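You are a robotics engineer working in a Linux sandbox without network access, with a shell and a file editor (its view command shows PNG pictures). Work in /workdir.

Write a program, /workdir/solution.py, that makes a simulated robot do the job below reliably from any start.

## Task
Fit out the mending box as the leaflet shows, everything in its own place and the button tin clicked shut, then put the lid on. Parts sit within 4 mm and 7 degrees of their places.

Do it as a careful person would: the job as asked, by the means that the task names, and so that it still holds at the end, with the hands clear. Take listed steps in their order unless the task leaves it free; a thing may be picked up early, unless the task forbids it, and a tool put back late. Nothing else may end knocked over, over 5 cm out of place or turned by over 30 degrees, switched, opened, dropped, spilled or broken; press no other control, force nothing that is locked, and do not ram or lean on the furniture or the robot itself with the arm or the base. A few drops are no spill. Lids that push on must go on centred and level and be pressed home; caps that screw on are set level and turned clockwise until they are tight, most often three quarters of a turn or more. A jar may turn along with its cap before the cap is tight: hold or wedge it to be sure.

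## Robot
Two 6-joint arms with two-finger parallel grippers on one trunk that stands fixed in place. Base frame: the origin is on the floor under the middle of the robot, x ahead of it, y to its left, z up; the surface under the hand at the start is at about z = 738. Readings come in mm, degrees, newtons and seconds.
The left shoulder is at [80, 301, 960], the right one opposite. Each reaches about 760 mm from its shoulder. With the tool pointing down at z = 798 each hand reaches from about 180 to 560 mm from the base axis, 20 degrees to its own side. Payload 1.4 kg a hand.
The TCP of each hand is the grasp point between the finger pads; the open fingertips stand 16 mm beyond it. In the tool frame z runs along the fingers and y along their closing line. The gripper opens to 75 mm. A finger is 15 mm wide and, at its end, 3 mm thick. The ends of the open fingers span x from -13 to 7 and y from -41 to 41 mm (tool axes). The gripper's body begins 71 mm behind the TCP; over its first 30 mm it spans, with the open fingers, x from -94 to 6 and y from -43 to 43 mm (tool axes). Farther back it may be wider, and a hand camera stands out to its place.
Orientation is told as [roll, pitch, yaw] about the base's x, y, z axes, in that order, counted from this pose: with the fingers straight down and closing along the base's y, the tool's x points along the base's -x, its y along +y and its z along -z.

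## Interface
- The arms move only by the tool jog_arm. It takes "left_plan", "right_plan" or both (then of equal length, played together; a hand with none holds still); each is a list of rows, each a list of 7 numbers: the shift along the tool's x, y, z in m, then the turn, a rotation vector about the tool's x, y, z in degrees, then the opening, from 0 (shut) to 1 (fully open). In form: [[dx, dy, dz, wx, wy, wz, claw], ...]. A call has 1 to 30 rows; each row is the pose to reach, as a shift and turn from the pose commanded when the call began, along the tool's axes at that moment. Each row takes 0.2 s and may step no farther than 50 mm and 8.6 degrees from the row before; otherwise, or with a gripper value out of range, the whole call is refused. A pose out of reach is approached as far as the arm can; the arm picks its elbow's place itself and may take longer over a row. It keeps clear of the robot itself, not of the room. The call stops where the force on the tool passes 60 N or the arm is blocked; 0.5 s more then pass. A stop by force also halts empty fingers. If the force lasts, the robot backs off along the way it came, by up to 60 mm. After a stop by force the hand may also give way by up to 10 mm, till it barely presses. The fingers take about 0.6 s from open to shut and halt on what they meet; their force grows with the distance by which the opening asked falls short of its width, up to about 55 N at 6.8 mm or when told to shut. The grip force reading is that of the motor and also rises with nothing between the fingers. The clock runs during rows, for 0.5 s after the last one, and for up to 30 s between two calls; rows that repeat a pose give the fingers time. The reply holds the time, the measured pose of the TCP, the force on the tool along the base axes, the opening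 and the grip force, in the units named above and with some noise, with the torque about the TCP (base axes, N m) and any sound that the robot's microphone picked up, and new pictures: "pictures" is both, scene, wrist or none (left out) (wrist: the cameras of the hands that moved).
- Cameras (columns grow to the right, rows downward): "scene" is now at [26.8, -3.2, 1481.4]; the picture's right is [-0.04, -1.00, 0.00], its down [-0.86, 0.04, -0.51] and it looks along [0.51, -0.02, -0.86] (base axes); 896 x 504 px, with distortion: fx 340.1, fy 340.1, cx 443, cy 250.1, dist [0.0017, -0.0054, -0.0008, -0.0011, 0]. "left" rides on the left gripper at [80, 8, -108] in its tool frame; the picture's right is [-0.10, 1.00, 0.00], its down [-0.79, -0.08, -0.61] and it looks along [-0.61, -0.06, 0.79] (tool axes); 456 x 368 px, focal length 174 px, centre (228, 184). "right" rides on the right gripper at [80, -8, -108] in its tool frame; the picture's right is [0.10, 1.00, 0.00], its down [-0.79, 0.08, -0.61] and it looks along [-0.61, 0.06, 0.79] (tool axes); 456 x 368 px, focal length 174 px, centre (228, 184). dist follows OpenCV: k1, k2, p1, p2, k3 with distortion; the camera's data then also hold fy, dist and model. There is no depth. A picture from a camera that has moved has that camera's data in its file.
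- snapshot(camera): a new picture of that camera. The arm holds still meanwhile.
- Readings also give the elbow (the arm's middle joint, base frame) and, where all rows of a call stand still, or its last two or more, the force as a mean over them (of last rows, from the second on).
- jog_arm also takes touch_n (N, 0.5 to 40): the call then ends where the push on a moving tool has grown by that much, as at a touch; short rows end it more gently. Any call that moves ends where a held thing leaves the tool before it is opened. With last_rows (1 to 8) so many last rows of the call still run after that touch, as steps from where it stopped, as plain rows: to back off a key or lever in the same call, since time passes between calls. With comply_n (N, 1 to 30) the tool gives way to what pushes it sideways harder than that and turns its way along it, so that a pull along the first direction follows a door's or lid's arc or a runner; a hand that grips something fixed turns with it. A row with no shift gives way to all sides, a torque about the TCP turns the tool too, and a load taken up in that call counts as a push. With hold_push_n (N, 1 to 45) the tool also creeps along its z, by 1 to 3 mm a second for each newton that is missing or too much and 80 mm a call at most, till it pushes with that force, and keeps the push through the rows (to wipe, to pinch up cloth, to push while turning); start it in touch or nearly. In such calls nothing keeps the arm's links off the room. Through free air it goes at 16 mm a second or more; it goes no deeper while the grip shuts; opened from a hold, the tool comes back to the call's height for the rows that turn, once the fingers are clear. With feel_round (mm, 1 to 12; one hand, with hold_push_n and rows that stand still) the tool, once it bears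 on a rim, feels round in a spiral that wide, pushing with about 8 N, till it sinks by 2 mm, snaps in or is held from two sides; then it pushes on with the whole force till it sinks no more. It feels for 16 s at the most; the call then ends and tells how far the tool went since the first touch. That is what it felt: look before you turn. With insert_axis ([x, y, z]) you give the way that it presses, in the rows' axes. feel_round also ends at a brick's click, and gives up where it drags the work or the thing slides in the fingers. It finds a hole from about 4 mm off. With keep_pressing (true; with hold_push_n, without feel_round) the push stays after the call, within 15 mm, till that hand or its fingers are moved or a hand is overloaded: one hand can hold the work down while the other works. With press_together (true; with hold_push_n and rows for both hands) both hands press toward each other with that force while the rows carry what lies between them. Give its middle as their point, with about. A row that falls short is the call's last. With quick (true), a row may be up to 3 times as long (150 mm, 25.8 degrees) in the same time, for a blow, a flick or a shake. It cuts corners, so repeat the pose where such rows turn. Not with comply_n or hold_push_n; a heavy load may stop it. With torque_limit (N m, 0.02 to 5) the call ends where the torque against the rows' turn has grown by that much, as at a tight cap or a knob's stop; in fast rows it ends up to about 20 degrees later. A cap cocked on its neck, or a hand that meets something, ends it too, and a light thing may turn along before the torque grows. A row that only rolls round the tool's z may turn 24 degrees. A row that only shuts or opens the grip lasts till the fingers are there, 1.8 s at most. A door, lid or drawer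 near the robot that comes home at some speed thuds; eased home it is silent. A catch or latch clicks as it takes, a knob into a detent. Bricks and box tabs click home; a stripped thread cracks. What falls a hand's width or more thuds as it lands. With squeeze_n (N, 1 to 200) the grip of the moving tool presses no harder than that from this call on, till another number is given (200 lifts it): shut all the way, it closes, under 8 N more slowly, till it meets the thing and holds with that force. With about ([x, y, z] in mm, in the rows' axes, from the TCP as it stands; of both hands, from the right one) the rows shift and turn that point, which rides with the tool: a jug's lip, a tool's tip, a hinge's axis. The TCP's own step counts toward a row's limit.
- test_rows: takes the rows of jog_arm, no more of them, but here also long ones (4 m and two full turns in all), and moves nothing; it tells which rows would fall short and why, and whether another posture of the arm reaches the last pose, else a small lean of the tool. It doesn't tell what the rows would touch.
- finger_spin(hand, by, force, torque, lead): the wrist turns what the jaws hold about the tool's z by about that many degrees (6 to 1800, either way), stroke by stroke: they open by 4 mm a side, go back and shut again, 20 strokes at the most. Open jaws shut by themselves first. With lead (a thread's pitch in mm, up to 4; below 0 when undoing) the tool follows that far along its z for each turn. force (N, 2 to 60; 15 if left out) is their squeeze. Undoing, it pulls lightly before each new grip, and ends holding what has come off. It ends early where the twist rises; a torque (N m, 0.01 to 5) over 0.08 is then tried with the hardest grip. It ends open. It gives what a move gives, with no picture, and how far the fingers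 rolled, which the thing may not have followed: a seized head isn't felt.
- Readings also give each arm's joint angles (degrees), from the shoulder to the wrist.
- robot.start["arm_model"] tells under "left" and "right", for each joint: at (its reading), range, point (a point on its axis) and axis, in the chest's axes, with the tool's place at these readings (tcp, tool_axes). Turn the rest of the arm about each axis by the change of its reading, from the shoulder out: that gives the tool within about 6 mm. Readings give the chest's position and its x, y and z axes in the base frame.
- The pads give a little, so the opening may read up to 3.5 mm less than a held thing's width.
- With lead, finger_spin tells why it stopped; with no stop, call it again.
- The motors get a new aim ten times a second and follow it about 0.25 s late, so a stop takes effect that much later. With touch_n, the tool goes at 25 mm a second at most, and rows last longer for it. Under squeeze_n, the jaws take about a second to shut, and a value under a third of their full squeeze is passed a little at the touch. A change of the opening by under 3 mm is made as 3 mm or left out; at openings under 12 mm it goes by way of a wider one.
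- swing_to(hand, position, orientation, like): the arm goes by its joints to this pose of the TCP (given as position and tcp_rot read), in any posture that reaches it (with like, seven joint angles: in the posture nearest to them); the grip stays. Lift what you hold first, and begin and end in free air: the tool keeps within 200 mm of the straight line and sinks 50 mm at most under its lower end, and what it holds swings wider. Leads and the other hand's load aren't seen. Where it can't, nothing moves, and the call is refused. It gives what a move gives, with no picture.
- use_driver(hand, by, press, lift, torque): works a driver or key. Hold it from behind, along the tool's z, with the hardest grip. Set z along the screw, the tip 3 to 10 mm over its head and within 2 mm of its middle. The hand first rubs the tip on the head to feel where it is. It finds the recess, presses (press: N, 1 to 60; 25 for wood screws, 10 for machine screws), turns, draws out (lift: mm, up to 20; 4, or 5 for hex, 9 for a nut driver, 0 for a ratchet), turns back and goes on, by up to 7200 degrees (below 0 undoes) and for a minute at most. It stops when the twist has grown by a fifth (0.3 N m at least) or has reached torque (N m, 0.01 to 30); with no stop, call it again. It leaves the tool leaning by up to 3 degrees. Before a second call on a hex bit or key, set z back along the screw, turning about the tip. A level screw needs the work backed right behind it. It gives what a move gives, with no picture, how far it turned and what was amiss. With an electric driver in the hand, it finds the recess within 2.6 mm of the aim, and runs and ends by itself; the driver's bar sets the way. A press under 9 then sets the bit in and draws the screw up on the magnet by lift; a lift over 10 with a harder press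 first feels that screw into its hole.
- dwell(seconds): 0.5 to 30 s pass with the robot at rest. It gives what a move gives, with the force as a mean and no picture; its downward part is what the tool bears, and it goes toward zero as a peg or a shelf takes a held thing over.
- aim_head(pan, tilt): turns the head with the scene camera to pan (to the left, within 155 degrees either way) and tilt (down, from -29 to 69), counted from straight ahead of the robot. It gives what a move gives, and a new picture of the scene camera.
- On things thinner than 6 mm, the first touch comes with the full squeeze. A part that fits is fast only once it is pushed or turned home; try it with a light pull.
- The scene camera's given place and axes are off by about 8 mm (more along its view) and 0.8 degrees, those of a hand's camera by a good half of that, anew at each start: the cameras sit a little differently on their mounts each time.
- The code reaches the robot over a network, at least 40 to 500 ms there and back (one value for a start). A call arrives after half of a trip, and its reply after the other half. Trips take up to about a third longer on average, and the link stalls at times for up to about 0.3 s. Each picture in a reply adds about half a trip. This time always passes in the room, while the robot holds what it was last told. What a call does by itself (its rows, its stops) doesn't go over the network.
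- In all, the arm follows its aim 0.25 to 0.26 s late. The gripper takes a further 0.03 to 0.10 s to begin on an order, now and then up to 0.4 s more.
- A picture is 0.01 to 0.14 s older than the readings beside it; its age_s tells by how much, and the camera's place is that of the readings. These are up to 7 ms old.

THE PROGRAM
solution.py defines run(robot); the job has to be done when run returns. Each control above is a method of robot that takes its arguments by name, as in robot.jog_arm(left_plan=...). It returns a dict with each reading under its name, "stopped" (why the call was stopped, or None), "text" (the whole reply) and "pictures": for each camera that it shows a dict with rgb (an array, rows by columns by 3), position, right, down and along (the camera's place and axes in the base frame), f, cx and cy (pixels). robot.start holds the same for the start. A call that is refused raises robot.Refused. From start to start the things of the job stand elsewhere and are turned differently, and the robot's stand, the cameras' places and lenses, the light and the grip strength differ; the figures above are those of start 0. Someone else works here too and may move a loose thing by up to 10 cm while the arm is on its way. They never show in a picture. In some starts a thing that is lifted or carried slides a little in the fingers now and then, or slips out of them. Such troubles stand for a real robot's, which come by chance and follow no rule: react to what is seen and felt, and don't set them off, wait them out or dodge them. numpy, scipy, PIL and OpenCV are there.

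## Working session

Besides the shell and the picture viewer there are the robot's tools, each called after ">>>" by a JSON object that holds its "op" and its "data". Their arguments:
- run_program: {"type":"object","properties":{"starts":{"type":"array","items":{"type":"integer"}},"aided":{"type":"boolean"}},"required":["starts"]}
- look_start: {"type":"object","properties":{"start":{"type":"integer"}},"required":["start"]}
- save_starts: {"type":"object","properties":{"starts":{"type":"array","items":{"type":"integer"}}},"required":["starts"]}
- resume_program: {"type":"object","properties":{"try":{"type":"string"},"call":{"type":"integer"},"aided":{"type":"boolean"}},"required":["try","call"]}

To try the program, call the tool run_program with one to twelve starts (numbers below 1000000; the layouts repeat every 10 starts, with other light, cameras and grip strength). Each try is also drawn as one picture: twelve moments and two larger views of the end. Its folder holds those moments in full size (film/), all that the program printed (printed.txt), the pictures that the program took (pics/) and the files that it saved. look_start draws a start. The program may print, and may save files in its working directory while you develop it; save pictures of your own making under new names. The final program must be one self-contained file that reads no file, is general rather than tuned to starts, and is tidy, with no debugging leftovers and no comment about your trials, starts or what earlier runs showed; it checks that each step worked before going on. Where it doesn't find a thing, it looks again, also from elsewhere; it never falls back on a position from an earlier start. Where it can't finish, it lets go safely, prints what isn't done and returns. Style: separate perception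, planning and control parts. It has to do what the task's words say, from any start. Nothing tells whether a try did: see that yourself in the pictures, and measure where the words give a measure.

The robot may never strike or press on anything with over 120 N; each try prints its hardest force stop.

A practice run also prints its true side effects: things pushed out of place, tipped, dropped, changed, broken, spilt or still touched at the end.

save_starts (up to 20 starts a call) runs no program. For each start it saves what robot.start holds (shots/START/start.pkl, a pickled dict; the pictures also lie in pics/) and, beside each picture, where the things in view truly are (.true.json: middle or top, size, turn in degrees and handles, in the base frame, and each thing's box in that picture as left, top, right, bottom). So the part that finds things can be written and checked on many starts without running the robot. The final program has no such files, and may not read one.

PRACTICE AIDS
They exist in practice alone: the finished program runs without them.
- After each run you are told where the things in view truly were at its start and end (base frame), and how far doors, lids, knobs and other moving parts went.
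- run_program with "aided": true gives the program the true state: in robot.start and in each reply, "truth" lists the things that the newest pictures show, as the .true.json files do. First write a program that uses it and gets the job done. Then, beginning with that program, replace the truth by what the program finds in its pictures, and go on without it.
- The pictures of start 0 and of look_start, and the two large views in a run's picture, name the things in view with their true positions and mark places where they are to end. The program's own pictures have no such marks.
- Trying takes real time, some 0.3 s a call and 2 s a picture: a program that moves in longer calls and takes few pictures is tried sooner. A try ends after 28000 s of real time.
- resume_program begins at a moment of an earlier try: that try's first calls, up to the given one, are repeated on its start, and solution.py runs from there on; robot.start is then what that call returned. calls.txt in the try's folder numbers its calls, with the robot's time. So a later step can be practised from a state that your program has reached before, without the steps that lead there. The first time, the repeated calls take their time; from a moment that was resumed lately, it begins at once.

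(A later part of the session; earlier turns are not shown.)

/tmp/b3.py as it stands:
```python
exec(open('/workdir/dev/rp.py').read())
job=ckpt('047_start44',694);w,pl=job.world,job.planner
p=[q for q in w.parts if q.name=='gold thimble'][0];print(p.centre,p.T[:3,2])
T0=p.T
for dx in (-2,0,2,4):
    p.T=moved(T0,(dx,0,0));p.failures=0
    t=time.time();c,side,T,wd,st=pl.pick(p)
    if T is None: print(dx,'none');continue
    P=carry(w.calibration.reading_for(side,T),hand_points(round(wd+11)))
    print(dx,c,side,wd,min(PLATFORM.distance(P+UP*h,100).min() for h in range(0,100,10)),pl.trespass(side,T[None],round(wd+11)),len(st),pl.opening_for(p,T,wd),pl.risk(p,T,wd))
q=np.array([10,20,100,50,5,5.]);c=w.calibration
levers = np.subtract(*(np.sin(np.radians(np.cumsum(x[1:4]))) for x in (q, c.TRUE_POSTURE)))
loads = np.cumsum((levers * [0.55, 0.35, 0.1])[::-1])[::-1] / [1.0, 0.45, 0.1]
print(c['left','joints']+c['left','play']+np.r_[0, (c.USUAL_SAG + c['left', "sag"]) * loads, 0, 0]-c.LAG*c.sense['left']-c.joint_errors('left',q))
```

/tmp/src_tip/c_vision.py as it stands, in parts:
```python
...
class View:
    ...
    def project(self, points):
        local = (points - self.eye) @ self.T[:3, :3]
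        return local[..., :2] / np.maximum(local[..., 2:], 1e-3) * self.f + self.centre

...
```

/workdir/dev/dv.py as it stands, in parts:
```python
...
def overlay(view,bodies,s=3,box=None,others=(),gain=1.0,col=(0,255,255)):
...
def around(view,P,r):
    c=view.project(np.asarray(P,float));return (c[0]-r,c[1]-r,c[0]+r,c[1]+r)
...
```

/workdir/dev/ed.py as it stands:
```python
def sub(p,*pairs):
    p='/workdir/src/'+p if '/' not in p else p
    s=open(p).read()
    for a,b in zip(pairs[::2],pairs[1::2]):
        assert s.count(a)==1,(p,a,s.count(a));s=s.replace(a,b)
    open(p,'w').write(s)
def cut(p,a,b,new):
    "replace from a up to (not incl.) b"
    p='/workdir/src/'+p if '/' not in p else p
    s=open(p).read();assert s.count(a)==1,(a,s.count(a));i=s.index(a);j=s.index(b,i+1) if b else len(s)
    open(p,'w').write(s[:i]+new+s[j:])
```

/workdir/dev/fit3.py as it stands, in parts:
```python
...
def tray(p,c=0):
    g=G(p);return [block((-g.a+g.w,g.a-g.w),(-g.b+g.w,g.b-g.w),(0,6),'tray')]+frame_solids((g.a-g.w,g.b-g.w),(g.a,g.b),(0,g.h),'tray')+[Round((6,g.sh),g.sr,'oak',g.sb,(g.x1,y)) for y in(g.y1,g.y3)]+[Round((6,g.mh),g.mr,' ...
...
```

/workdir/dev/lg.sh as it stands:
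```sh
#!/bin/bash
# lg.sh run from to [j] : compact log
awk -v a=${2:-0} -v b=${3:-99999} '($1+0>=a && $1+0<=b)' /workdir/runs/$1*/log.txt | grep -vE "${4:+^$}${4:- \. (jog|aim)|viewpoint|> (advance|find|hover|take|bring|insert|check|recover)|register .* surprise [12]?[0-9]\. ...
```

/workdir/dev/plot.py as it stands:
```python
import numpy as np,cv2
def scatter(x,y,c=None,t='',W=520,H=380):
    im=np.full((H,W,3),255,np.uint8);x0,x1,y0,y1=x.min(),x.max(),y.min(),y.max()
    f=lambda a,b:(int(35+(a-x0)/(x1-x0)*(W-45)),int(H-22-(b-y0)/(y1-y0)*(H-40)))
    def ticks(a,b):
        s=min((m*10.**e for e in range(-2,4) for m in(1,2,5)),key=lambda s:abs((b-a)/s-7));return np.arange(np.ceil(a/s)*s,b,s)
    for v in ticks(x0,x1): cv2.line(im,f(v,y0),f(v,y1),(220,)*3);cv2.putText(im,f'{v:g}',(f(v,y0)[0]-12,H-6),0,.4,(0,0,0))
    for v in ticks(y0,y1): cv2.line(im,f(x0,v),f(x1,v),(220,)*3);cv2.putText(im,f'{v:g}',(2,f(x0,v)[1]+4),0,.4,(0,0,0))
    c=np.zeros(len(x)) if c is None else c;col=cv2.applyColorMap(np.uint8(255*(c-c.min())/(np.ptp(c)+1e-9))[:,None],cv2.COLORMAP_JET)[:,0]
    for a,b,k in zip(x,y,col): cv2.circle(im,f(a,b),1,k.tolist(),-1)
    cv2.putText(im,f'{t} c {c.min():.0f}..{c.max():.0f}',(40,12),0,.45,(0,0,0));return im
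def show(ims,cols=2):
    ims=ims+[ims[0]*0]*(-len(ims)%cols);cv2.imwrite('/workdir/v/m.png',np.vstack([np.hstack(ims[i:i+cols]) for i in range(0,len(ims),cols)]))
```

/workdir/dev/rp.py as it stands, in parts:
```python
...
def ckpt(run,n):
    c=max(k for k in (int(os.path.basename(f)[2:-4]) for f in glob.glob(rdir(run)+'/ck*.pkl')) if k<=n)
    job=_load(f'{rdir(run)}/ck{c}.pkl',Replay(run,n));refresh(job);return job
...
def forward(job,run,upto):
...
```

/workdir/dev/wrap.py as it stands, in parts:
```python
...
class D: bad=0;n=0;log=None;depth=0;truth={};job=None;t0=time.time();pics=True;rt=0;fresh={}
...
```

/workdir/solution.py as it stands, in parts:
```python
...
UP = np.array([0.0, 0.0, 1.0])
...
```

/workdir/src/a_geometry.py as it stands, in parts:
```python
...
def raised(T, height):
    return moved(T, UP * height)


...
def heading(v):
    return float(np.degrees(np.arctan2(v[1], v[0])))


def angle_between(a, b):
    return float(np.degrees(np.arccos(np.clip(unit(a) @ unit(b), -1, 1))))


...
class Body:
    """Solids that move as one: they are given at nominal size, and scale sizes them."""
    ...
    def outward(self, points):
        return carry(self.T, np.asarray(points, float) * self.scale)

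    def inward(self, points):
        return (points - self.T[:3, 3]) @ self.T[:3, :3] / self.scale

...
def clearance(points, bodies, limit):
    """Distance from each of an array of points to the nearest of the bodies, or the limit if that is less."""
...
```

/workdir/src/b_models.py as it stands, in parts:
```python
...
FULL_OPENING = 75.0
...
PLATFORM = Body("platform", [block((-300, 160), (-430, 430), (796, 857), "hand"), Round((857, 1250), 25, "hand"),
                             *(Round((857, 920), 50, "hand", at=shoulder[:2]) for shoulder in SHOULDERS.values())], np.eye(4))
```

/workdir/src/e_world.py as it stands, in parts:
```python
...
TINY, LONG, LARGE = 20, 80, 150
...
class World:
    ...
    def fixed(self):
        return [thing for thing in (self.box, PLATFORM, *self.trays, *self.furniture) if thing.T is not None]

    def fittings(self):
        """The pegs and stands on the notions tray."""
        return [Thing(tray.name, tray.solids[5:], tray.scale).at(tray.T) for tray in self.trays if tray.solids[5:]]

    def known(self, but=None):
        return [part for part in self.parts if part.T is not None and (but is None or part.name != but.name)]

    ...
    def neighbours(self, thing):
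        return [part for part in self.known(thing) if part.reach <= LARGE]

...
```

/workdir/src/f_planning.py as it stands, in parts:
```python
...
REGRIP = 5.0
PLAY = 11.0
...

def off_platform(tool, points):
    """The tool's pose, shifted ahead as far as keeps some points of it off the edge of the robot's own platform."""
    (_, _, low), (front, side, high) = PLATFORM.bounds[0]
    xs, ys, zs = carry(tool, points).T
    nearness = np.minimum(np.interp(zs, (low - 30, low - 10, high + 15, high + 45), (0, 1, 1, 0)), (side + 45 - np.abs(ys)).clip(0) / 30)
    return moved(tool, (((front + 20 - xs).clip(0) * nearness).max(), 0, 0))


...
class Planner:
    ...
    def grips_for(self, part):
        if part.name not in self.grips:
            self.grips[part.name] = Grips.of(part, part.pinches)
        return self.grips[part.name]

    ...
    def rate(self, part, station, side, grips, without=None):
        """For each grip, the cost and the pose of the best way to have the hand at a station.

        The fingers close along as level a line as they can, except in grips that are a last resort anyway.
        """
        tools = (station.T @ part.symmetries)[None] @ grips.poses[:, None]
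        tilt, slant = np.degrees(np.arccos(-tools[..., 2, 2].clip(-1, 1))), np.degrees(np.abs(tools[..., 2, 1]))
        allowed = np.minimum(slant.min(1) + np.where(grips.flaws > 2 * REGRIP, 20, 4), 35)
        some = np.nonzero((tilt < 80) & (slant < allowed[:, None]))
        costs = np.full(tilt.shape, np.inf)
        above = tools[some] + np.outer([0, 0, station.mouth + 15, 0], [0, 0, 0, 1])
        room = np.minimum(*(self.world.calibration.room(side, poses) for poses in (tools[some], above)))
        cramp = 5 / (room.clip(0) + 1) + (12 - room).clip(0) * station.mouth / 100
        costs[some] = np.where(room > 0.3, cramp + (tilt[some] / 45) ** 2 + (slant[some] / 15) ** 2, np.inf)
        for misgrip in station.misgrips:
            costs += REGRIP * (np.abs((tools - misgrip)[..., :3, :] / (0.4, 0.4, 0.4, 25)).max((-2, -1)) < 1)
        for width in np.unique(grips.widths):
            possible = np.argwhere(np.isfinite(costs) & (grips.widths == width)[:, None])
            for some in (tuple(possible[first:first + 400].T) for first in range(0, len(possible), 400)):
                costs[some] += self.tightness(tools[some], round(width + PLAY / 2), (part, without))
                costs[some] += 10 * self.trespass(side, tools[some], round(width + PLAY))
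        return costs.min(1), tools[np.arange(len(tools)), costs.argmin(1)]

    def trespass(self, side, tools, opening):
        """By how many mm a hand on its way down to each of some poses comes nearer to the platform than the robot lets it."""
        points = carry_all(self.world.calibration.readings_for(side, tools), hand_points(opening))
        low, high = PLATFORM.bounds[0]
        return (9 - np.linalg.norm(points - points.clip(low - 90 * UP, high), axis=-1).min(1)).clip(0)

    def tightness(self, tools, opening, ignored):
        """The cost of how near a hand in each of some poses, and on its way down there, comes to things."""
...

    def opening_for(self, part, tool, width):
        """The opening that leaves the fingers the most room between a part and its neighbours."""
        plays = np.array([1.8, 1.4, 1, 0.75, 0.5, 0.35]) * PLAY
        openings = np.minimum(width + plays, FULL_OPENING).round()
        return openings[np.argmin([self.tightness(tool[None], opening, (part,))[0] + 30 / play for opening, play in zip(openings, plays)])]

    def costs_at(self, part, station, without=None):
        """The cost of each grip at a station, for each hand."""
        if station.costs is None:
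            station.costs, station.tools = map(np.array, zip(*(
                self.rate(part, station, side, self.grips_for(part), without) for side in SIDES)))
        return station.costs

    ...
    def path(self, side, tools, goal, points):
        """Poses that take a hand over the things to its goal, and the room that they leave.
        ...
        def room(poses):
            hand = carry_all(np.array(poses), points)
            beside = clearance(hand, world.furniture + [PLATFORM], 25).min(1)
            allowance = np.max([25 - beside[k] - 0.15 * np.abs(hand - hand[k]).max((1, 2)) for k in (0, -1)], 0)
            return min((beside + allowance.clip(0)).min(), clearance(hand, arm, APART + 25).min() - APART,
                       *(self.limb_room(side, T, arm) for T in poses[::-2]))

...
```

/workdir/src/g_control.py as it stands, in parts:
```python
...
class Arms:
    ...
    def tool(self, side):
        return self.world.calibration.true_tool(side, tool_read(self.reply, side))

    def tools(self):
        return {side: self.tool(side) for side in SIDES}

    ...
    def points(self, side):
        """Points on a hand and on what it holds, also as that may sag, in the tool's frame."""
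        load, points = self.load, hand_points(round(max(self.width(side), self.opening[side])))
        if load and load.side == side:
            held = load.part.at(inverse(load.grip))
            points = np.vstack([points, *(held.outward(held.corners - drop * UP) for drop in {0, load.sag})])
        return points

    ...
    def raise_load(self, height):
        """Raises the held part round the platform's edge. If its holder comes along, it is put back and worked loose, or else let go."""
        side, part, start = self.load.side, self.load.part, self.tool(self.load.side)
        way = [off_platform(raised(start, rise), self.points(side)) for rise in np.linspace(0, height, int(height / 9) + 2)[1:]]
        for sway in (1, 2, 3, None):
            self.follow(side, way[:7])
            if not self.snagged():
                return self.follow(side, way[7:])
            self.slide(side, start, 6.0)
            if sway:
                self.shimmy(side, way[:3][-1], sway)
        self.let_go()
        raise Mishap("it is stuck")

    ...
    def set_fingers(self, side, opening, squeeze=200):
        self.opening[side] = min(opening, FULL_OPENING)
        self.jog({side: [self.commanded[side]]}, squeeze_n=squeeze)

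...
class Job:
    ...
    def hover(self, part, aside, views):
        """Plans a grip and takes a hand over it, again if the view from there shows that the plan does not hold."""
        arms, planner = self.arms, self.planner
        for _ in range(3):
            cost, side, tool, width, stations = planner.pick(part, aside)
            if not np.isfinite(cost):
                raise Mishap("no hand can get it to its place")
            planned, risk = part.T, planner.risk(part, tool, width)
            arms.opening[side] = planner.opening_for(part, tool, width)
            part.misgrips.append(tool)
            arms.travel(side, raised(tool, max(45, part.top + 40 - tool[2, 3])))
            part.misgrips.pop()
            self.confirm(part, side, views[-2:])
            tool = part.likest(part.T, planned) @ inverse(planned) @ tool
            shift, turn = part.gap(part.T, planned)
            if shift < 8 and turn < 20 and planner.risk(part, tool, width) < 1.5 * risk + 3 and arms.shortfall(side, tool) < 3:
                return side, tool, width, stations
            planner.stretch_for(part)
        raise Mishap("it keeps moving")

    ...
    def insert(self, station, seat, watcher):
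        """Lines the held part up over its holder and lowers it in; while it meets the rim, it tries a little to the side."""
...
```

View /workdir/v/m.png

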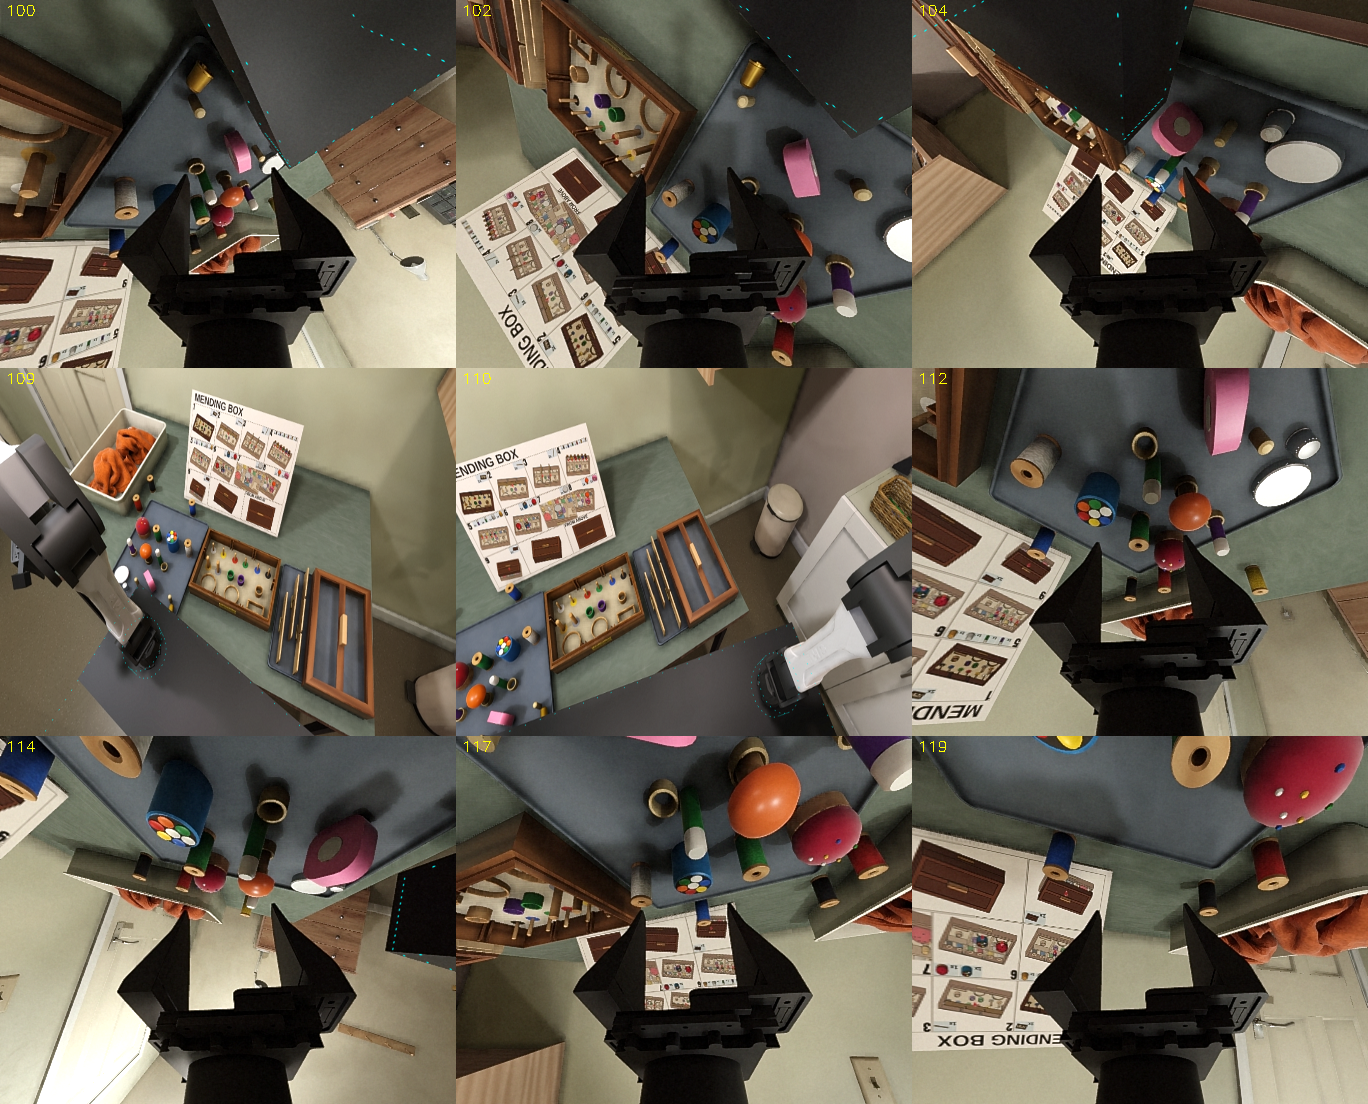

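```bash
cd /workdir && cat > /tmp/c6.py <<'E'
exec(open('/workdir/dev/rp.py').read())
D.log=open('/dev/null','w')
run='048_start124';job=ckpt(run,98);w=job.world
V=forward(job,run,146);ims=[]
lo,hi=PLATFORM.bounds[0]
for n in (100,102,104,114):
    v=V[n][0];im=overlay(v,[],1.5,gain=3)
    for ax in range(3):
        for a in itertools.product((0,1),repeat=2):
            P=np.zeros((300,3));o=[k for k in range(3) if k!=ax];P[:,ax]=np.linspace(lo[ax],hi[ax],300)
            for k,s in zip(o,a): P[:,k]=(lo,hi)[s][k]
            for p in v.project(P[(P-v.eye)@v.T[:3,2]>10]): cv2.circle(im,tuple(np.int32(p*1.5).tolist()),0,(0,255,255),-1)
    ims.append(im[:400,:,::-1])
from plot import show
show(ims,2)
E
python /tmp/c6.py
```

```text
(no output)
```

View /workdir/v/m.png

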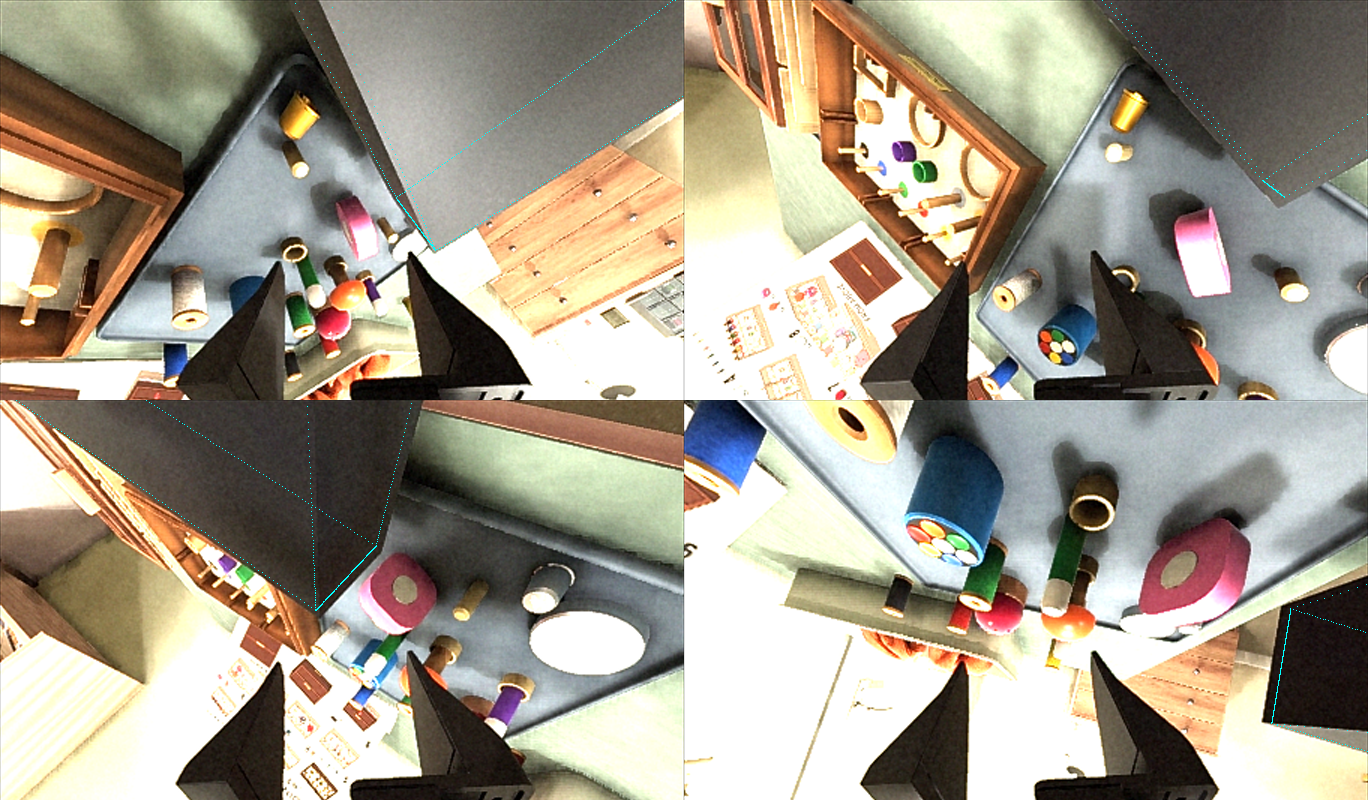

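```bash
cd /workdir && python - <<'E'
import sys;sys.path.insert(0,'/workdir/dev')
from ed import *
sub('f_planning.py','def off_platform(tool, points):','def off_platform(tool, points, margin=20):','(front + 20 - xs)','(front + margin - xs)',
'return (9 - np.linalg.norm(points - points.clip','return (7.5 - np.linalg.norm(points - points.clip',
'self.trespass(side, tools[some], round(width + PLAY))','self.trespass(side, tools[some], round(width + 0.75 * PLAY))')
cut('f_planning.py','    def opening_for','    def costs_at','''    def opening_for(self, part, side, tool, width):
        """The opening that leaves the fingers the most room between a part and its neighbours."""
        def cost(play):
            opening = round(min(width + play, FULL_OPENING))
            return self.tightness(tool[None], opening, (part,))[0] + 10 * self.trespass(side, tool[None], opening)[0] + 30 / play

        return width + min(np.array([1.8, 1.4, 1, 0.75, 0.5, 0.35]) * PLAY, key=cost)

''')
sub('g_control.py','arms.opening[side] = planner.opening_for(part, tool, width)','arms.set_fingers(side, planner.opening_for(part, side, tool, width))',
'off_platform(raised(start, rise), self.points(side))','off_platform(raised(start, rise), self.points(side), 8)')
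E
sed -i 's/pl.opening_for(p,T,wd)/pl.opening_for(p,side,T,wd)/; s/(-2,0,2,4)/(0,2,4,6)/' /tmp/b3.py; python /tmp/b3.py; grep -n "opening_for" dev/*.py | cut -c1-100
```

```text
[184.7 342.2 764.1] [ 1.   0.2 -0.1]
 694     0s  pick gold thimble cost 54.0 left [191. 344. 773.] tilt 41 width 19.253402616420672 stations 1 [0.9s]
0 54.01141137632243 left 19.253402616420672 7.6626729737021435 [0.] 1 27.503402616420672 46.674575536149625
 694     0s  pick gold thimble cost 56.4 left [190. 342. 776.] tilt 20 width 27.683270789015673 stations 71 [15.2s]
2 56.37121328695098 left 27.683270789015673 4.381360385734979 [3.3] 71 31.533270789015674 3.9642981999483755
 694     0s  pick gold thimble cost 36.1 left [192. 342. 776.] tilt 20 width 27.683270789015673 stations 71 [15.5s]
4 36.07710030377576 left 27.683270789015673 6.408096730226163 [1.2] 71 35.93327078901567 3.59503146913005
 694     0s  pick gold thimble cost 33.7 right [195. 328. 775.] tilt 53 width 22.895938246554312 stations 71 [13.8s]
6 33.72944116024506 right 22.895938246554312 7.161749124180261 [0.] 71 33.89593824655431 6.702538231584121
[0. 0. 0. 0. 0. 0.]
```

```bash
cd /workdir && for s in 104:90:175 134:125:200 44:289:380; do IFS=: read a b c <<< $s; echo == $a; X="path|register|search_for|viewpoint|review|seen_through|scrutinise" W=150 dev/lg.sh 048_start$a $b $c j | grep -E "pick|lower|squeeze|in_hand|sink|MISHAP|put |check_seat" | head -24; done
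```

```text
== 104
128 pick gold thimble cost 34.5 left [197 345 780] tilt 33 width 19 stations 71 [13.1s]
130 pick gold thimble cost 18.9 left [197 345 774] tilt 34 width 19 stations 71 [12.2s]
140 lower 0.6
142 lower 0.0
143  jog l 1 {'squeeze_n': 16} [189.4, 352.5, 766.3] F [0.7, 3.6, 2.8] w 18.1 
145 put cost 6.9 [361 305 808] tilt 60 onward 0.0 tilt 0
150 in_hand NONE
152 in_hand NONE
160 lower 3.0
160 sink True [1.2 -1.9 -0.4]
161  jog l 1 {'squeeze_n': 200} [356.6, 312.0, 812.2] F [-1.2, -1.0, -0.5] w 25.8 
163 check_seat gold thimble True off [0.5 0.3 -1.2 -0.4 -0.4 -0] [365.7 295.9 799.2] tilt 1 cert 0.58 terr [0.7 -0.1 -1.8]
== 134
131 pick gold thimble cost 19.5 left [192 343 775] tilt 34 width 19 stations 71 [13.5s]
138 lower 21.8
140 MISHAP take the fingers did not get round it
147 pick gold thimble cost 25.0 left [194 344 775] tilt 34 width 19 stations 71 [13.2s]
157 lower -0.5
159 lower -0.2
160  jog l 1 {'squeeze_n': 16} [188.5, 352.1, 766.8] F [0.3, 3.0, 0.2] w 18.0 
162 put cost 6.8 [358 304 808] tilt 60 onward 0.0 tilt 0
166 in_hand gold thimble agr 0.47 moved(tool) [-0.1 -0.4 0.1 0 -0 -0] off seat [-0.1 -1.5 48 -0.3 0.2 0.1]  [-4 -2.3 0.9]
168 in_hand gold thimble agr 0.50 moved(tool) [1.5 0.5 0.5 0 -0 -0] off seat [0.6 1.6 27.3 -0.1 -0.2 0.1]  [-2.4 -1.3 0.1]
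175 lower 3.0
175 sink True [1.4 -0.5 -0.4]
176  jog l 1 {'squeeze_n': 200} [356.1, 311.9, 813.5] F [-0.3, -1.0, -0.2] w 25.5 
178 check_seat gold thimble True off [-0.5 0.8 -0.8 -1.3 0.5 -0] [361.6 296.2 800] tilt 1 cert 0.39 terr [-4.4 0.2 -1]
== 44
329 pick gold thimble cost 54.4 left [194 345 770] tilt 34 width 19 stations 71 [12.6s]
339 lower 2.1
341 lower -0.2
342  jog l 1 {'squeeze_n': 16} [186.0, 353.0, 765.1] F [-1.8, 1.2, -0.3] w 18.6 
344 put cost 8.0 [357 291 805] tilt 60 onward 0.0 tilt 0
349 in_hand gold thimble agr 0.74 moved(tool) [-2.6 -0 0.4 0 0 0] off seat [2 1.6 49.3 -0.2 -0.1 -0]  [2.4 0.2 -1]
351 in_hand gold thimble agr 0.59 moved(tool) [-0.5 -0.1 0.6 -0 0 0] off seat [1.2 0.5 28.3 -0.2 -0 -0.1]  [2.6 -0 -1]
359 lower 3.4
359 sink True [2 0.8 1.2]
360  jog l 1 {'squeeze_n': 200} [351.5, 285.9, 813.8] F [-0.3, 0.3, -0.7] w 26.5 
362 check_seat gold thimble True off [-0.8 -0.4 0.7 -0.3 -2.9 0] [364.3 295.8 800.4] tilt 3 cert 0.24 terr [-0.7 -0.2 -0.6]
```

```bash
cd /workdir && cat > /tmp/c7.py <<'E'
exec(open('/workdir/dev/rp.py').read())
D.log=open('/dev/null','w')
run='048_start134';job=ckpt(run,140);w=job.world
V=forward(job,run,160);ims=[]
p=[q for q in w.parts if q.name=='gold thimble'][0];print(p.centre,w.trays[0].inward(p.centre),w.trays[0].outward((-113,-104.7,20)),w.trays[0].centre,heading(w.trays[0].T[:3,0]),list(V))
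for n in V:
    v=V[n][0];ims.append(overlay(v,w.fittings()+[p],5,around(v,p.centre+(10,5,0),44),gain=1.5)[:430,:430,::-1])
from plot import show
show(ims,3)
E
python /tmp/c7.py
```

```text
[185.3 340.9 764.8] [-132.7 -116.4   15.2] [203.2 356.5 769.8] [299.  484.9 767. ] 10.433246007448018 [142, 145, 147, 149, 158]
```

View /workdir/v/m.png

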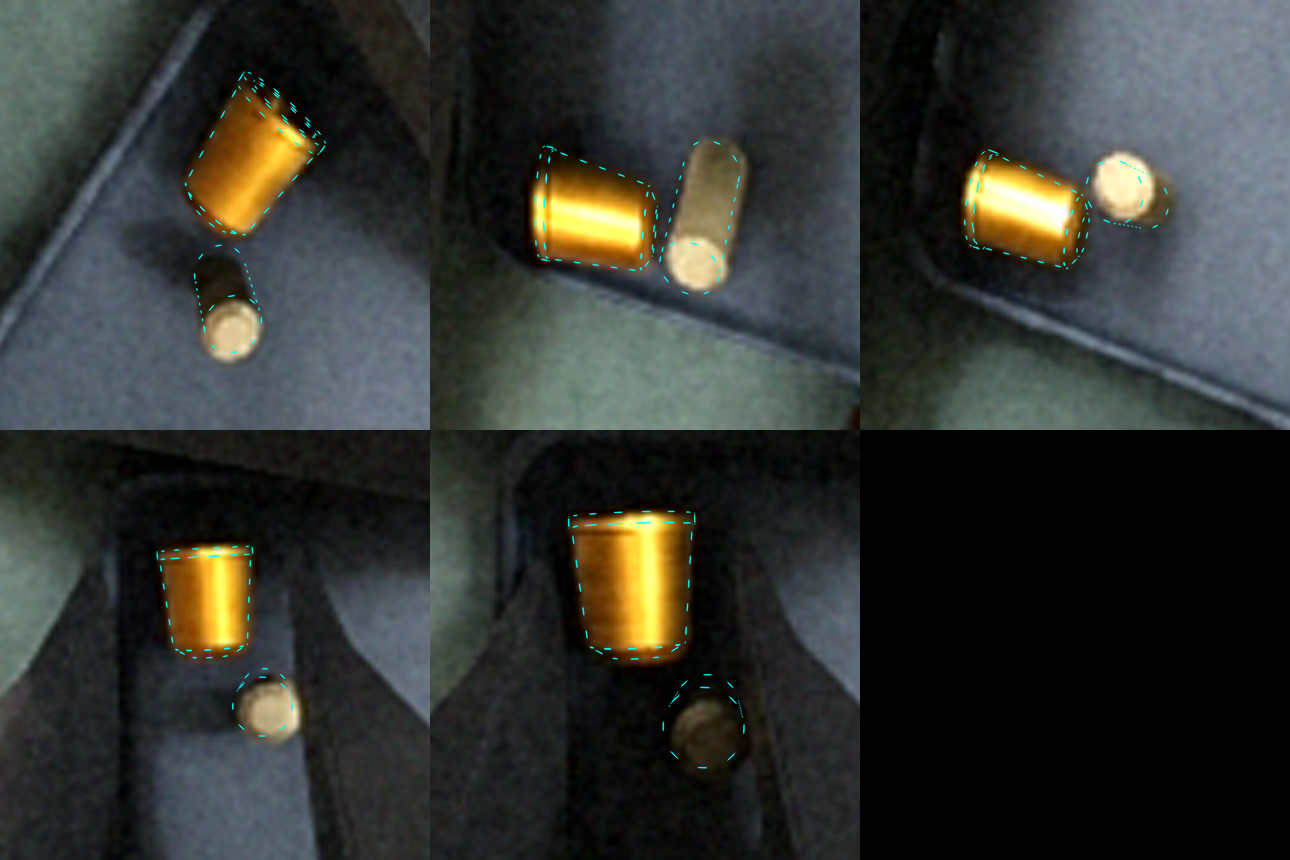

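```bash
cd /workdir && grep -n "def rate" -A62 src/f_planning.py
```

```text
94:    def rate(self, part, station, side, grips, without=None):
95-        """For each grip, the cost and the pose of the best way to have the hand at a station.
96-
97-        The fingers close along as level a line as they can, except in grips that are a last resort anyway.
98-        """
99-        tools = (station.T @ part.symmetries)[None] @ grips.poses[:, None]
100-        tilt, slant = np.degrees(np.arccos(-tools[..., 2, 2].clip(-1, 1))), np.degrees(np.abs(tools[..., 2, 1]))
101-        allowed = np.minimum(slant.min(1) + np.where(grips.flaws > 2 * REGRIP, 20, 4), 35)
102-        some = np.nonzero((tilt < 80) & (slant < allowed[:, None]))
103-        costs = np.full(tilt.shape, np.inf)
104-        above = tools[some] + np.outer([0, 0, station.mouth + 15, 0], [0, 0, 0, 1])
105-        room = np.minimum(*(self.world.calibration.room(side, poses) for poses in (tools[some], above)))
106-        cramp = 5 / (room.clip(0) + 1) + (12 - room).clip(0) * station.mouth / 100
107-        costs[some] = np.where(room > 0.3, cramp + (tilt[some] / 45) ** 2 + (slant[some] / 15) ** 2, np.inf)
108-        for misgrip in station.misgrips:
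109-            costs += REGRIP * (np.abs((tools - misgrip)[..., :3, :] / (0.4, 0.4, 0.4, 25)).max((-2, -1)) < 1)
110-        for width in np.unique(grips.widths):
111-            possible = np.argwhere(np.isfinite(costs) & (grips.widths == width)[:, None])
112-            for some in (tuple(possible[first:first + 400].T) for first in range(0, len(possible), 400)):
113-                costs[some] += self.tightness(tools[some], round(width + PLAY / 2), (part, without))
114-                costs[some] += 10 * self.trespass(side, tools[some], round(width + 0.75 * PLAY))
115-        return costs.min(1), tools[np.arange(len(tools)), costs.argmin(1)]
116-
117-    def trespass(self, side, tools, opening):
118-        """By how many mm a hand on its way down to each of some poses comes nearer to the platform than the robot lets it."""
119-        points = carry_all(self.world.calibration.readings_for(side, tools), hand_points(opening))
120-        low, high = PLATFORM.bounds[0]
121-        return (7.5 - np.linalg.norm(points - points.clip(low - 90 * UP, high), axis=-1).min(1)).clip(0)
122-
123-    def tightness(self, tools, opening, ignored):
124-        """The cost of how near a hand in each of some poses, and on its way down there, comes to things."""
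125-        world, hand = self.world, hand_points(opening)
126-        leeway = 1 + np.linalg.norm(hand - (0, 0, 10), axis=1) / 45
127-        points = carry_all(tools, hand)
128-        floor = np.minimum(clearance(points, world.trays, 15), points[..., 2] - world.table)
129-        bodies = [body for body in world.fixed() + world.fittings() + world.known() if body not in world.trays and body not in ignored]
130-        beside = clearance(points, bodies, 25)
131-        beside[:, ::3] = np.minimum(beside[:, ::3], clearance(points[:, ::3] + UP * 25, bodies, 25))
132-        beside = np.minimum(beside, clearance(points + UP * 65, [PLATFORM] + world.furniture, 25))
133-        floor, beside = (np.where(gaps < limit, gaps / leeway, 15).min(1) for gaps, limit in ((floor, 15), (beside, 25)))
134-        costs = 3 / (floor.clip(0) + 0.5) + 40 * (0.3 - floor).clip(0) + 18 / (beside.clip(-1) + 1.6) + 25 * (-1 - beside).clip(0) - 1.2
135-        return np.where((floor > -0.7) & (beside > -2), costs, np.inf)
136-
137-    def risk(self, part, tool, width):
138-        return self.tightness(tool[None], round(width + PLAY / 2), (part,))[0]
139-
140-    def opening_for(self, part, side, tool, width):
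141-        """The opening that leaves the fingers the most room between a part and its neighbours."""
142-        def cost(play):
143-            opening = round(min(width + play, FULL_OPENING))
144-            return self.tightness(tool[None], opening, (part,))[0] + 10 * self.trespass(side, tool[None], opening)[0] + 30 / play
145-
146-        return width + min(np.array([1.8, 1.4, 1, 0.75, 0.5, 0.35]) * PLAY, key=cost)
147-
148-    def costs_at(self, part, station, without=None):
149-        """The cost of each grip at a station, for each hand."""
150-        if station.costs is None:
151-            station.costs, station.tools = map(np.array, zip(*(
152-                self.rate(part, station, side, self.grips_for(part), without) for side in SIDES)))
153-        return station.costs
154-
155-    # ---- routes of parts
156-
```

```bash
cd /workdir && python - <<'E'
import sys;sys.path.insert(0,'/workdir/dev')
from ed import *
sub('f_planning.py','costs[some] += self.tightness(tools[some], round(width + PLAY / 2), (part, without))','costs[some] += self.risks(part, tools[some], width, without)',
'def tightness(self, tools, opening, ignored):','def tightness(self, tools, opening, ignored, pegs=True):',
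'world.fixed() + world.fittings() + world.known() if','world.fixed() + world.fittings() * pegs + world.known() if',
'''    def risk(self, part, tool, width):
        return self.tightness(tool[None], round(width + PLAY / 2), (part,))[0]
''','''    def risks(self, part, tools, width, without=None):
        """The cost of coming near things in gripping a part. Opened wide, the fingers get round a tiny one and a peg beside it."""
        narrow, ignored = round(width + PLAY / 2), (part, without)
        costs = self.tightness(tools, narrow, ignored)
        if part.reach < TINY and clearance(tools[:, :3, 3], self.world.fittings(), 30).min() < 30:
            wide = self.tightness(tools, round(width + 2 * PLAY), ignored)
            costs = np.minimum(costs, np.maximum(wide, self.tightness(tools, narrow, ignored, False)) + REGRIP)
        return costs

    def risk(self, part, tool, width):
        return self.risks(part, tool[None], width)[0]
''','np.array([1.8, 1.4, 1, 0.75, 0.5, 0.35]) * PLAY','np.array([2, 1.7, 1.4, 1, 0.75, 0.5, 0.35]) * PLAY')
E
sed -i 's/(0,2,4,6)/(-2,0,2,4,6)/' /tmp/b3.py; python /tmp/b3.py; sed 's/047_start44.,694/048_start114'"'"',66/' /tmp/b3.py > /tmp/b4.py; python /tmp/b4.py
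```

```text
[184.7 342.2 764.1] [ 1.   0.2 -0.1]
 694     0s  pick gold thimble cost 42.4 left [191. 344. 774.] tilt 34 width 19.253402616420672 stations 1 [1.2s]
-2 42.392460342781426 left 19.253402616420672 10.403255437599512 [0.] 1 30.253402616420672 33.01545888263625
 694     0s  pick gold thimble cost 51.1 left [191. 344. 773.] tilt 41 width 19.253402616420672 stations 1 [0.9s]
0 51.1215039767339 left 19.253402616420672 7.6626729737021435 [0.] 1 27.503402616420672 43.784668136561095
 694     0s  pick gold thimble cost 56.4 left [190. 342. 776.] tilt 20 width 27.683270789015673 stations 71 [15.0s]
2 56.37121328695098 left 27.683270789015673 4.381360385734979 [3.3] 71 31.533270789015674 3.9642981999483755
 694     0s  pick gold thimble cost 36.1 left [192. 342. 776.] tilt 20 width 27.683270789015673 stations 71 [14.6s]
4 36.07710030377576 left 27.683270789015673 6.408096730226163 [1.2] 71 35.93327078901567 3.59503146913005
 694     0s  pick gold thimble cost 33.7 right [195. 328. 775.] tilt 53 width 22.895938246554312 stations 71 [13.1s]
6 33.72944116024506 right 22.895938246554312 7.161749124180261 [0.] 71 33.89593824655431 6.702538231584121
[0. 0. 0. 0. 0. 0.]
[186.  343.1 761.3] [ 1.   0.3 -0.1]
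  66     0s  pick gold thimble cost 75.7 left [189. 340. 778.] tilt 20 width 27.785454782385834 stations 71 [14.0s]
-2 75.66385849562447 left 27.785454782385834 8.793855079174847 [0.] 71 31.635454782385835 41.48216665767316
  66     0s  pick gold thimble cost 73.6 right [191. 330. 772.] tilt 53 width 22.980451323777757 stations 71 [14.1s]
0 73.57560717563209 right 22.980451323777757 4.88734947560755 [2.5] 71 31.230451323777757 9.629984027964145
  66     0s  pick gold thimble cost 51.2 right [193. 330. 772.] tilt 53 width 22.980451323777757 stations 71 [13.5s]
2 51.224084957593554 right 22.980451323777757 6.519277395874269 [0.5] 71 31.230451323777757 7.019966386822236
  66     0s  pick gold thimble cost 44.3 right [195. 330. 772.] tilt 53 width 22.980451323777757 stations 71 [12.9s]
4 44.28931587347623 right 22.980451323777757 7.985144664954191 [0.] 71 33.98045132377776 5.49402871092696
  66     0s  pick gold thimble cost 43.3 right [197. 330. 772.] tilt 53 width 22.980451323777757 stations 71 [13.4s]
6 43.293127076034445 right 22.980451323777757 9.665235577855668 [0.] 71 33.98045132377776 4.4929032878854365
[0. 0. 0. 0. 0. 0.]
```

```bash
cd /workdir && cat > /tmp/b5.py <<'E'
exec(open('/workdir/dev/rp.py').read())
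D.log=open('/dev/null','w')
for run,n in (('048_start114',66),('048_start124',159),('048_start134',140),('047_start44',694)):
    job=ckpt(run,n);w,pl=job.world,job.planner
    p=[q for q in w.parts if q.name=='gold thimble'][0];print(run,p.centre,w.trays[0].inward(p.centre),heading(p.T[:3,2])-heading(w.trays[0].T[:3,0]))
    G=pl.grips_for(p);tools=((p.T@p.symmetries)[None]@G.poses[:,None]);out=[]
    for i,j in np.argwhere((tools[...,2,2]<-.17)&(np.abs(tools[...,2,1])<.2)&(G.widths[:,None]<21)):
        T=tools[i,j][None];wd=G.widths[i]
        if w.calibration.room('left',T)[0]<.3: continue
        c=[pl.tightness(T,round(wd+5.5),(p,))[0],pl.tightness(T,round(wd+16),(p,))[0],pl.tightness(T,round(wd+22),(p,))[0],pl.tightness(T,round(wd+5.5),(p,),False)[0],pl.trespass('left',T,round(wd+8))[0],pl.trespass('left',T,round(wd+22))[0]]
        out.append([c[3]+10*c[4]+G.flaws[i],*c,G.flaws[i],angle_between(T[0,:3,2],-UP),np.degrees(T[0,2,1]),*T[0,:3,3]])
    for o in sorted(out)[:6]: print(np.array(o))
E
python /tmp/b5.py
```

```text
048_start114 [186.  343.1 761.3] [-132.1 -117.8   14.3] 6.947231440711986
[  inf   inf   inf  56.1   inf   0.    0.    1.2  27.5  -7.5 189.7 345.6 772. ]
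[  inf   inf   inf   inf   inf   0.    0.    0.2  26.5   0.  188.4 343.7 768.5]
[  inf   inf   inf   inf   inf   0.    0.    0.2  27.5  -7.5 188.2 344.7 768.4]
[  inf   inf   inf   inf   inf   0.    0.    0.2  27.5   7.5 188.7 342.8 768.4]
[  inf   inf   inf   inf   inf   0.    0.    0.5  20.4  -7.5 188.8 344.3 763.9]
[  inf   inf   inf   inf   inf   0.    0.    0.5  26.5   0.  189.3 344.  763.8]
048_start124 [189.2 341.8 763.7] [-133.4 -118.8   14.5] 0.23778397010921815
[  inf   inf  12.1   6.6   inf   0.    0.    1.7  20.3  -7.5 194.9 344.3 774.8]
[  inf   inf  27.   16.4   inf   0.    0.    1.7  27.4  -7.5 196.3 344.5 774.2]
[  inf   inf  31.6  16.2   inf   0.    0.    1.2  27.4  -7.5 193.2 343.9 774.4]
[  inf   inf  33.   28.8   inf   0.    0.    1.2  34.7  -7.5 194.6 344.1 773.6]
[  inf   inf  38.8  29.    inf   0.    0.    1.7  34.7  -7.5 197.6 344.7 773.4]
[  inf   inf  44.3   7.2   inf   0.    0.    1.2  20.3  -7.5 191.8 343.7 775. ]
048_start134 [185.3 340.9 764.8] [-132.7 -116.4   15.2] 3.378703480150019
[ 12.7  13.   35.7  47.7  12.    0.    0.    0.7  34.   -0.  191.7 342.3 771.3]
[ 13.6  14.5  26.4  49.1  12.9   0.    0.    0.7  26.5  -0.  190.8 342.1 771.8]
[ 18.1  22.2   6.8   7.2  16.4   0.    0.    1.7  27.5  -7.5 192.2 343.9 775.3]
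[ 26.6  29.3   9.4  50.3  24.9   0.    0.    1.7  26.5  -0.  192.6 342.5 775.4]
[ 27.3  29.2  14.3  50.9  25.6   0.    0.    1.7  34.   -0.  193.9 342.8 774.6]
[ 27.6  32.4  11.    8.8  25.9   0.    0.    1.7  34.7  -7.5 193.5 344.2 774.5]
047_start44 [184.7 342.2 764.1] [-132.3 -117.7   16. ] 3.995179083585761
[ 35.8  44.1   7.1   6.3  34.6   0.    0.    1.2  34.7  -7.5 189.9 344.8 774. ]
[ 40.   46.7  49.1  37.8  38.8   0.    1.4   1.2  41.5  -0.  191.5 343.8 773.1]
[ 40.1  47.6  43.5  10.6  38.9   0.    0.    1.2  34.   -0.  190.3 343.5 774.1]
[ 40.9  51.9   inf  43.3  40.2   0.    0.    0.7  27.5  -7.5 190.  344.4 771. ]
[ 41.7  50.2  48.9  11.1  41.    0.    0.    0.7  26.5  -0.  190.2 343.5 771.1]
[ 42.4  50.3   inf  10.7  41.7   0.    0.    0.7  34.   -0.  191.1 343.7 770.6]
```

```bash
cd /workdir && python - <<'E'
import sys;sys.path.insert(0,'/workdir/dev')
from ed import *
sub('f_planning.py','''        floor = np.minimum(clearance(points, world.trays, 15), points[..., 2] - world.table)
''','''        trays = world.trays if pegs else [Body(tray.name, tray.solids[:5], tray.T, tray.scale) for tray in world.trays]
        floor = np.minimum(clearance(points, trays, 15), points[..., 2] - world.table)
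''')
E
python /tmp/b5.py;  sed -i 's/(-2,0,2,4,6)/(-2,0,2)/' /tmp/b3.py /tmp/b4.py; python /tmp/b3.py | grep -v pick; python /tmp/b4.py | grep -v pick
```

```text
048_start114 [186.  343.1 761.3] [-132.1 -117.8   14.3] 6.947231440711986
[  inf   inf   inf  56.1   inf   0.    0.    1.2  27.5  -7.5 189.7 345.6 772. ]
[  inf   inf   inf   inf   inf   0.    0.    0.2  26.5   0.  188.4 343.7 768.5]
[  inf   inf   inf   inf   inf   0.    0.    0.2  27.5  -7.5 188.2 344.7 768.4]
[  inf   inf   inf   inf   inf   0.    0.    0.2  27.5   7.5 188.7 342.8 768.4]
[  inf   inf   inf   inf   inf   0.    0.    0.5  20.4  -7.5 188.8 344.3 763.9]
[  inf   inf   inf   inf   inf   0.    0.    0.5  26.5   0.  189.3 344.  763.8]
048_start124 [189.2 341.8 763.7] [-133.4 -118.8   14.5] 0.23778397010921815
[  5.7   inf  44.3   7.2   4.5   0.    0.    1.2  20.3  -7.5 191.8 343.7 775. ]
[  6.2   inf  12.1   6.6   4.5   0.    0.    1.7  20.3  -7.5 194.9 344.3 774.8]
[ 11.2   inf  31.6  16.2  10.    0.    0.    1.2  27.4  -7.5 193.2 343.9 774.4]
[ 11.8   inf  27.   16.4  10.1   0.    0.    1.7  27.4  -7.5 196.3 344.5 774.2]
[ 15.4   inf  33.   28.8  14.2   0.    0.    1.2  34.7  -7.5 194.6 344.1 773.6]
[ 16.    inf  38.8  29.   14.3   0.    0.    1.7  34.7  -7.5 197.6 344.7 773.4]
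048_start134 [185.3 340.9 764.8] [-132.7 -116.4   15.2] 3.378703480150019
[  5.9  45.2   7.    7.    4.7   0.    0.    1.2  27.5  -7.5 189.2 343.2 775.5]
[  6.4  22.2   6.8   7.2   4.7   0.    0.    1.7  27.5  -7.5 192.2 343.9 775.3]
[  6.8  33.1   7.8   8.5   5.6   0.    0.    1.2  34.7  -7.5 190.5 343.4 774.7]
[  7.3  32.4  11.    8.8   5.6   0.    0.    1.7  34.7  -7.5 193.5 344.2 774.5]
[  8.1  54.6  11.8  45.6   6.9   0.    0.    1.2  26.5  -0.  189.5 341.8 775.6]
[  8.4  29.3   9.4  50.3   6.7   0.    0.    1.7  26.5  -0.  192.6 342.5 775.4]
047_start44 [184.7 342.2 764.1] [-132.3 -117.7   16. ] 3.995179083585761
[  5.1  54.1   6.9   5.3   3.9   0.    0.    1.2  27.5  -7.5 188.6 344.5 774.8]
[  5.6  62.2   5.2   5.4   3.9   0.    0.    1.7  27.5  -7.5 191.6 345.3 774.6]
[  5.7  44.1   7.1   6.3   4.5   0.    0.    1.2  34.7  -7.5 189.9 344.8 774. ]
[  6.2   inf   5.7   6.3   4.5   0.    0.    1.7  34.7  -7.5 192.9 345.6 773.8]
[  6.9   inf   inf  10.8   6.7   0.    0.    0.2  26.5  -0.  187.2 342.7 771.3]
[  7.    inf   inf  37.7   6.8   0.    0.1   0.2  27.5  -7.5 187.  343.6 771.2]
[184.7 342.2 764.1] [ 1.   0.2 -0.1]
-2 31.618626271911644 left 19.253402616420672 8.172550905068533 [0.] 71 41.25340261642067 23.741707316211645
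0 23.500937857945488 left 19.253402616420672 10.192463950010563 [0.] 1 41.25340261642067 15.65167500581656
2 23.146446337078107 left 19.253402616420672 12.212138059300145 [0.] 1 41.25340261642067 15.320457437923343
[0. 0. 0. 0. 0. 0.]
[186.  343.1 761.3] [ 1.   0.3 -0.1]
-2 75.66385849562447 left 27.785454782385834 8.793855079174847 [0.] 71 31.635454782385835 41.48216665767316
0 73.57560717563209 right 22.980451323777757 4.88734947560755 [2.5] 71 31.230451323777757 9.629984027964145
2 51.224084957593554 right 22.980451323777757 6.519277395874269 [0.5] 71 31.230451323777757 7.019966386822236
[0. 0. 0. 0. 0. 0.]
```

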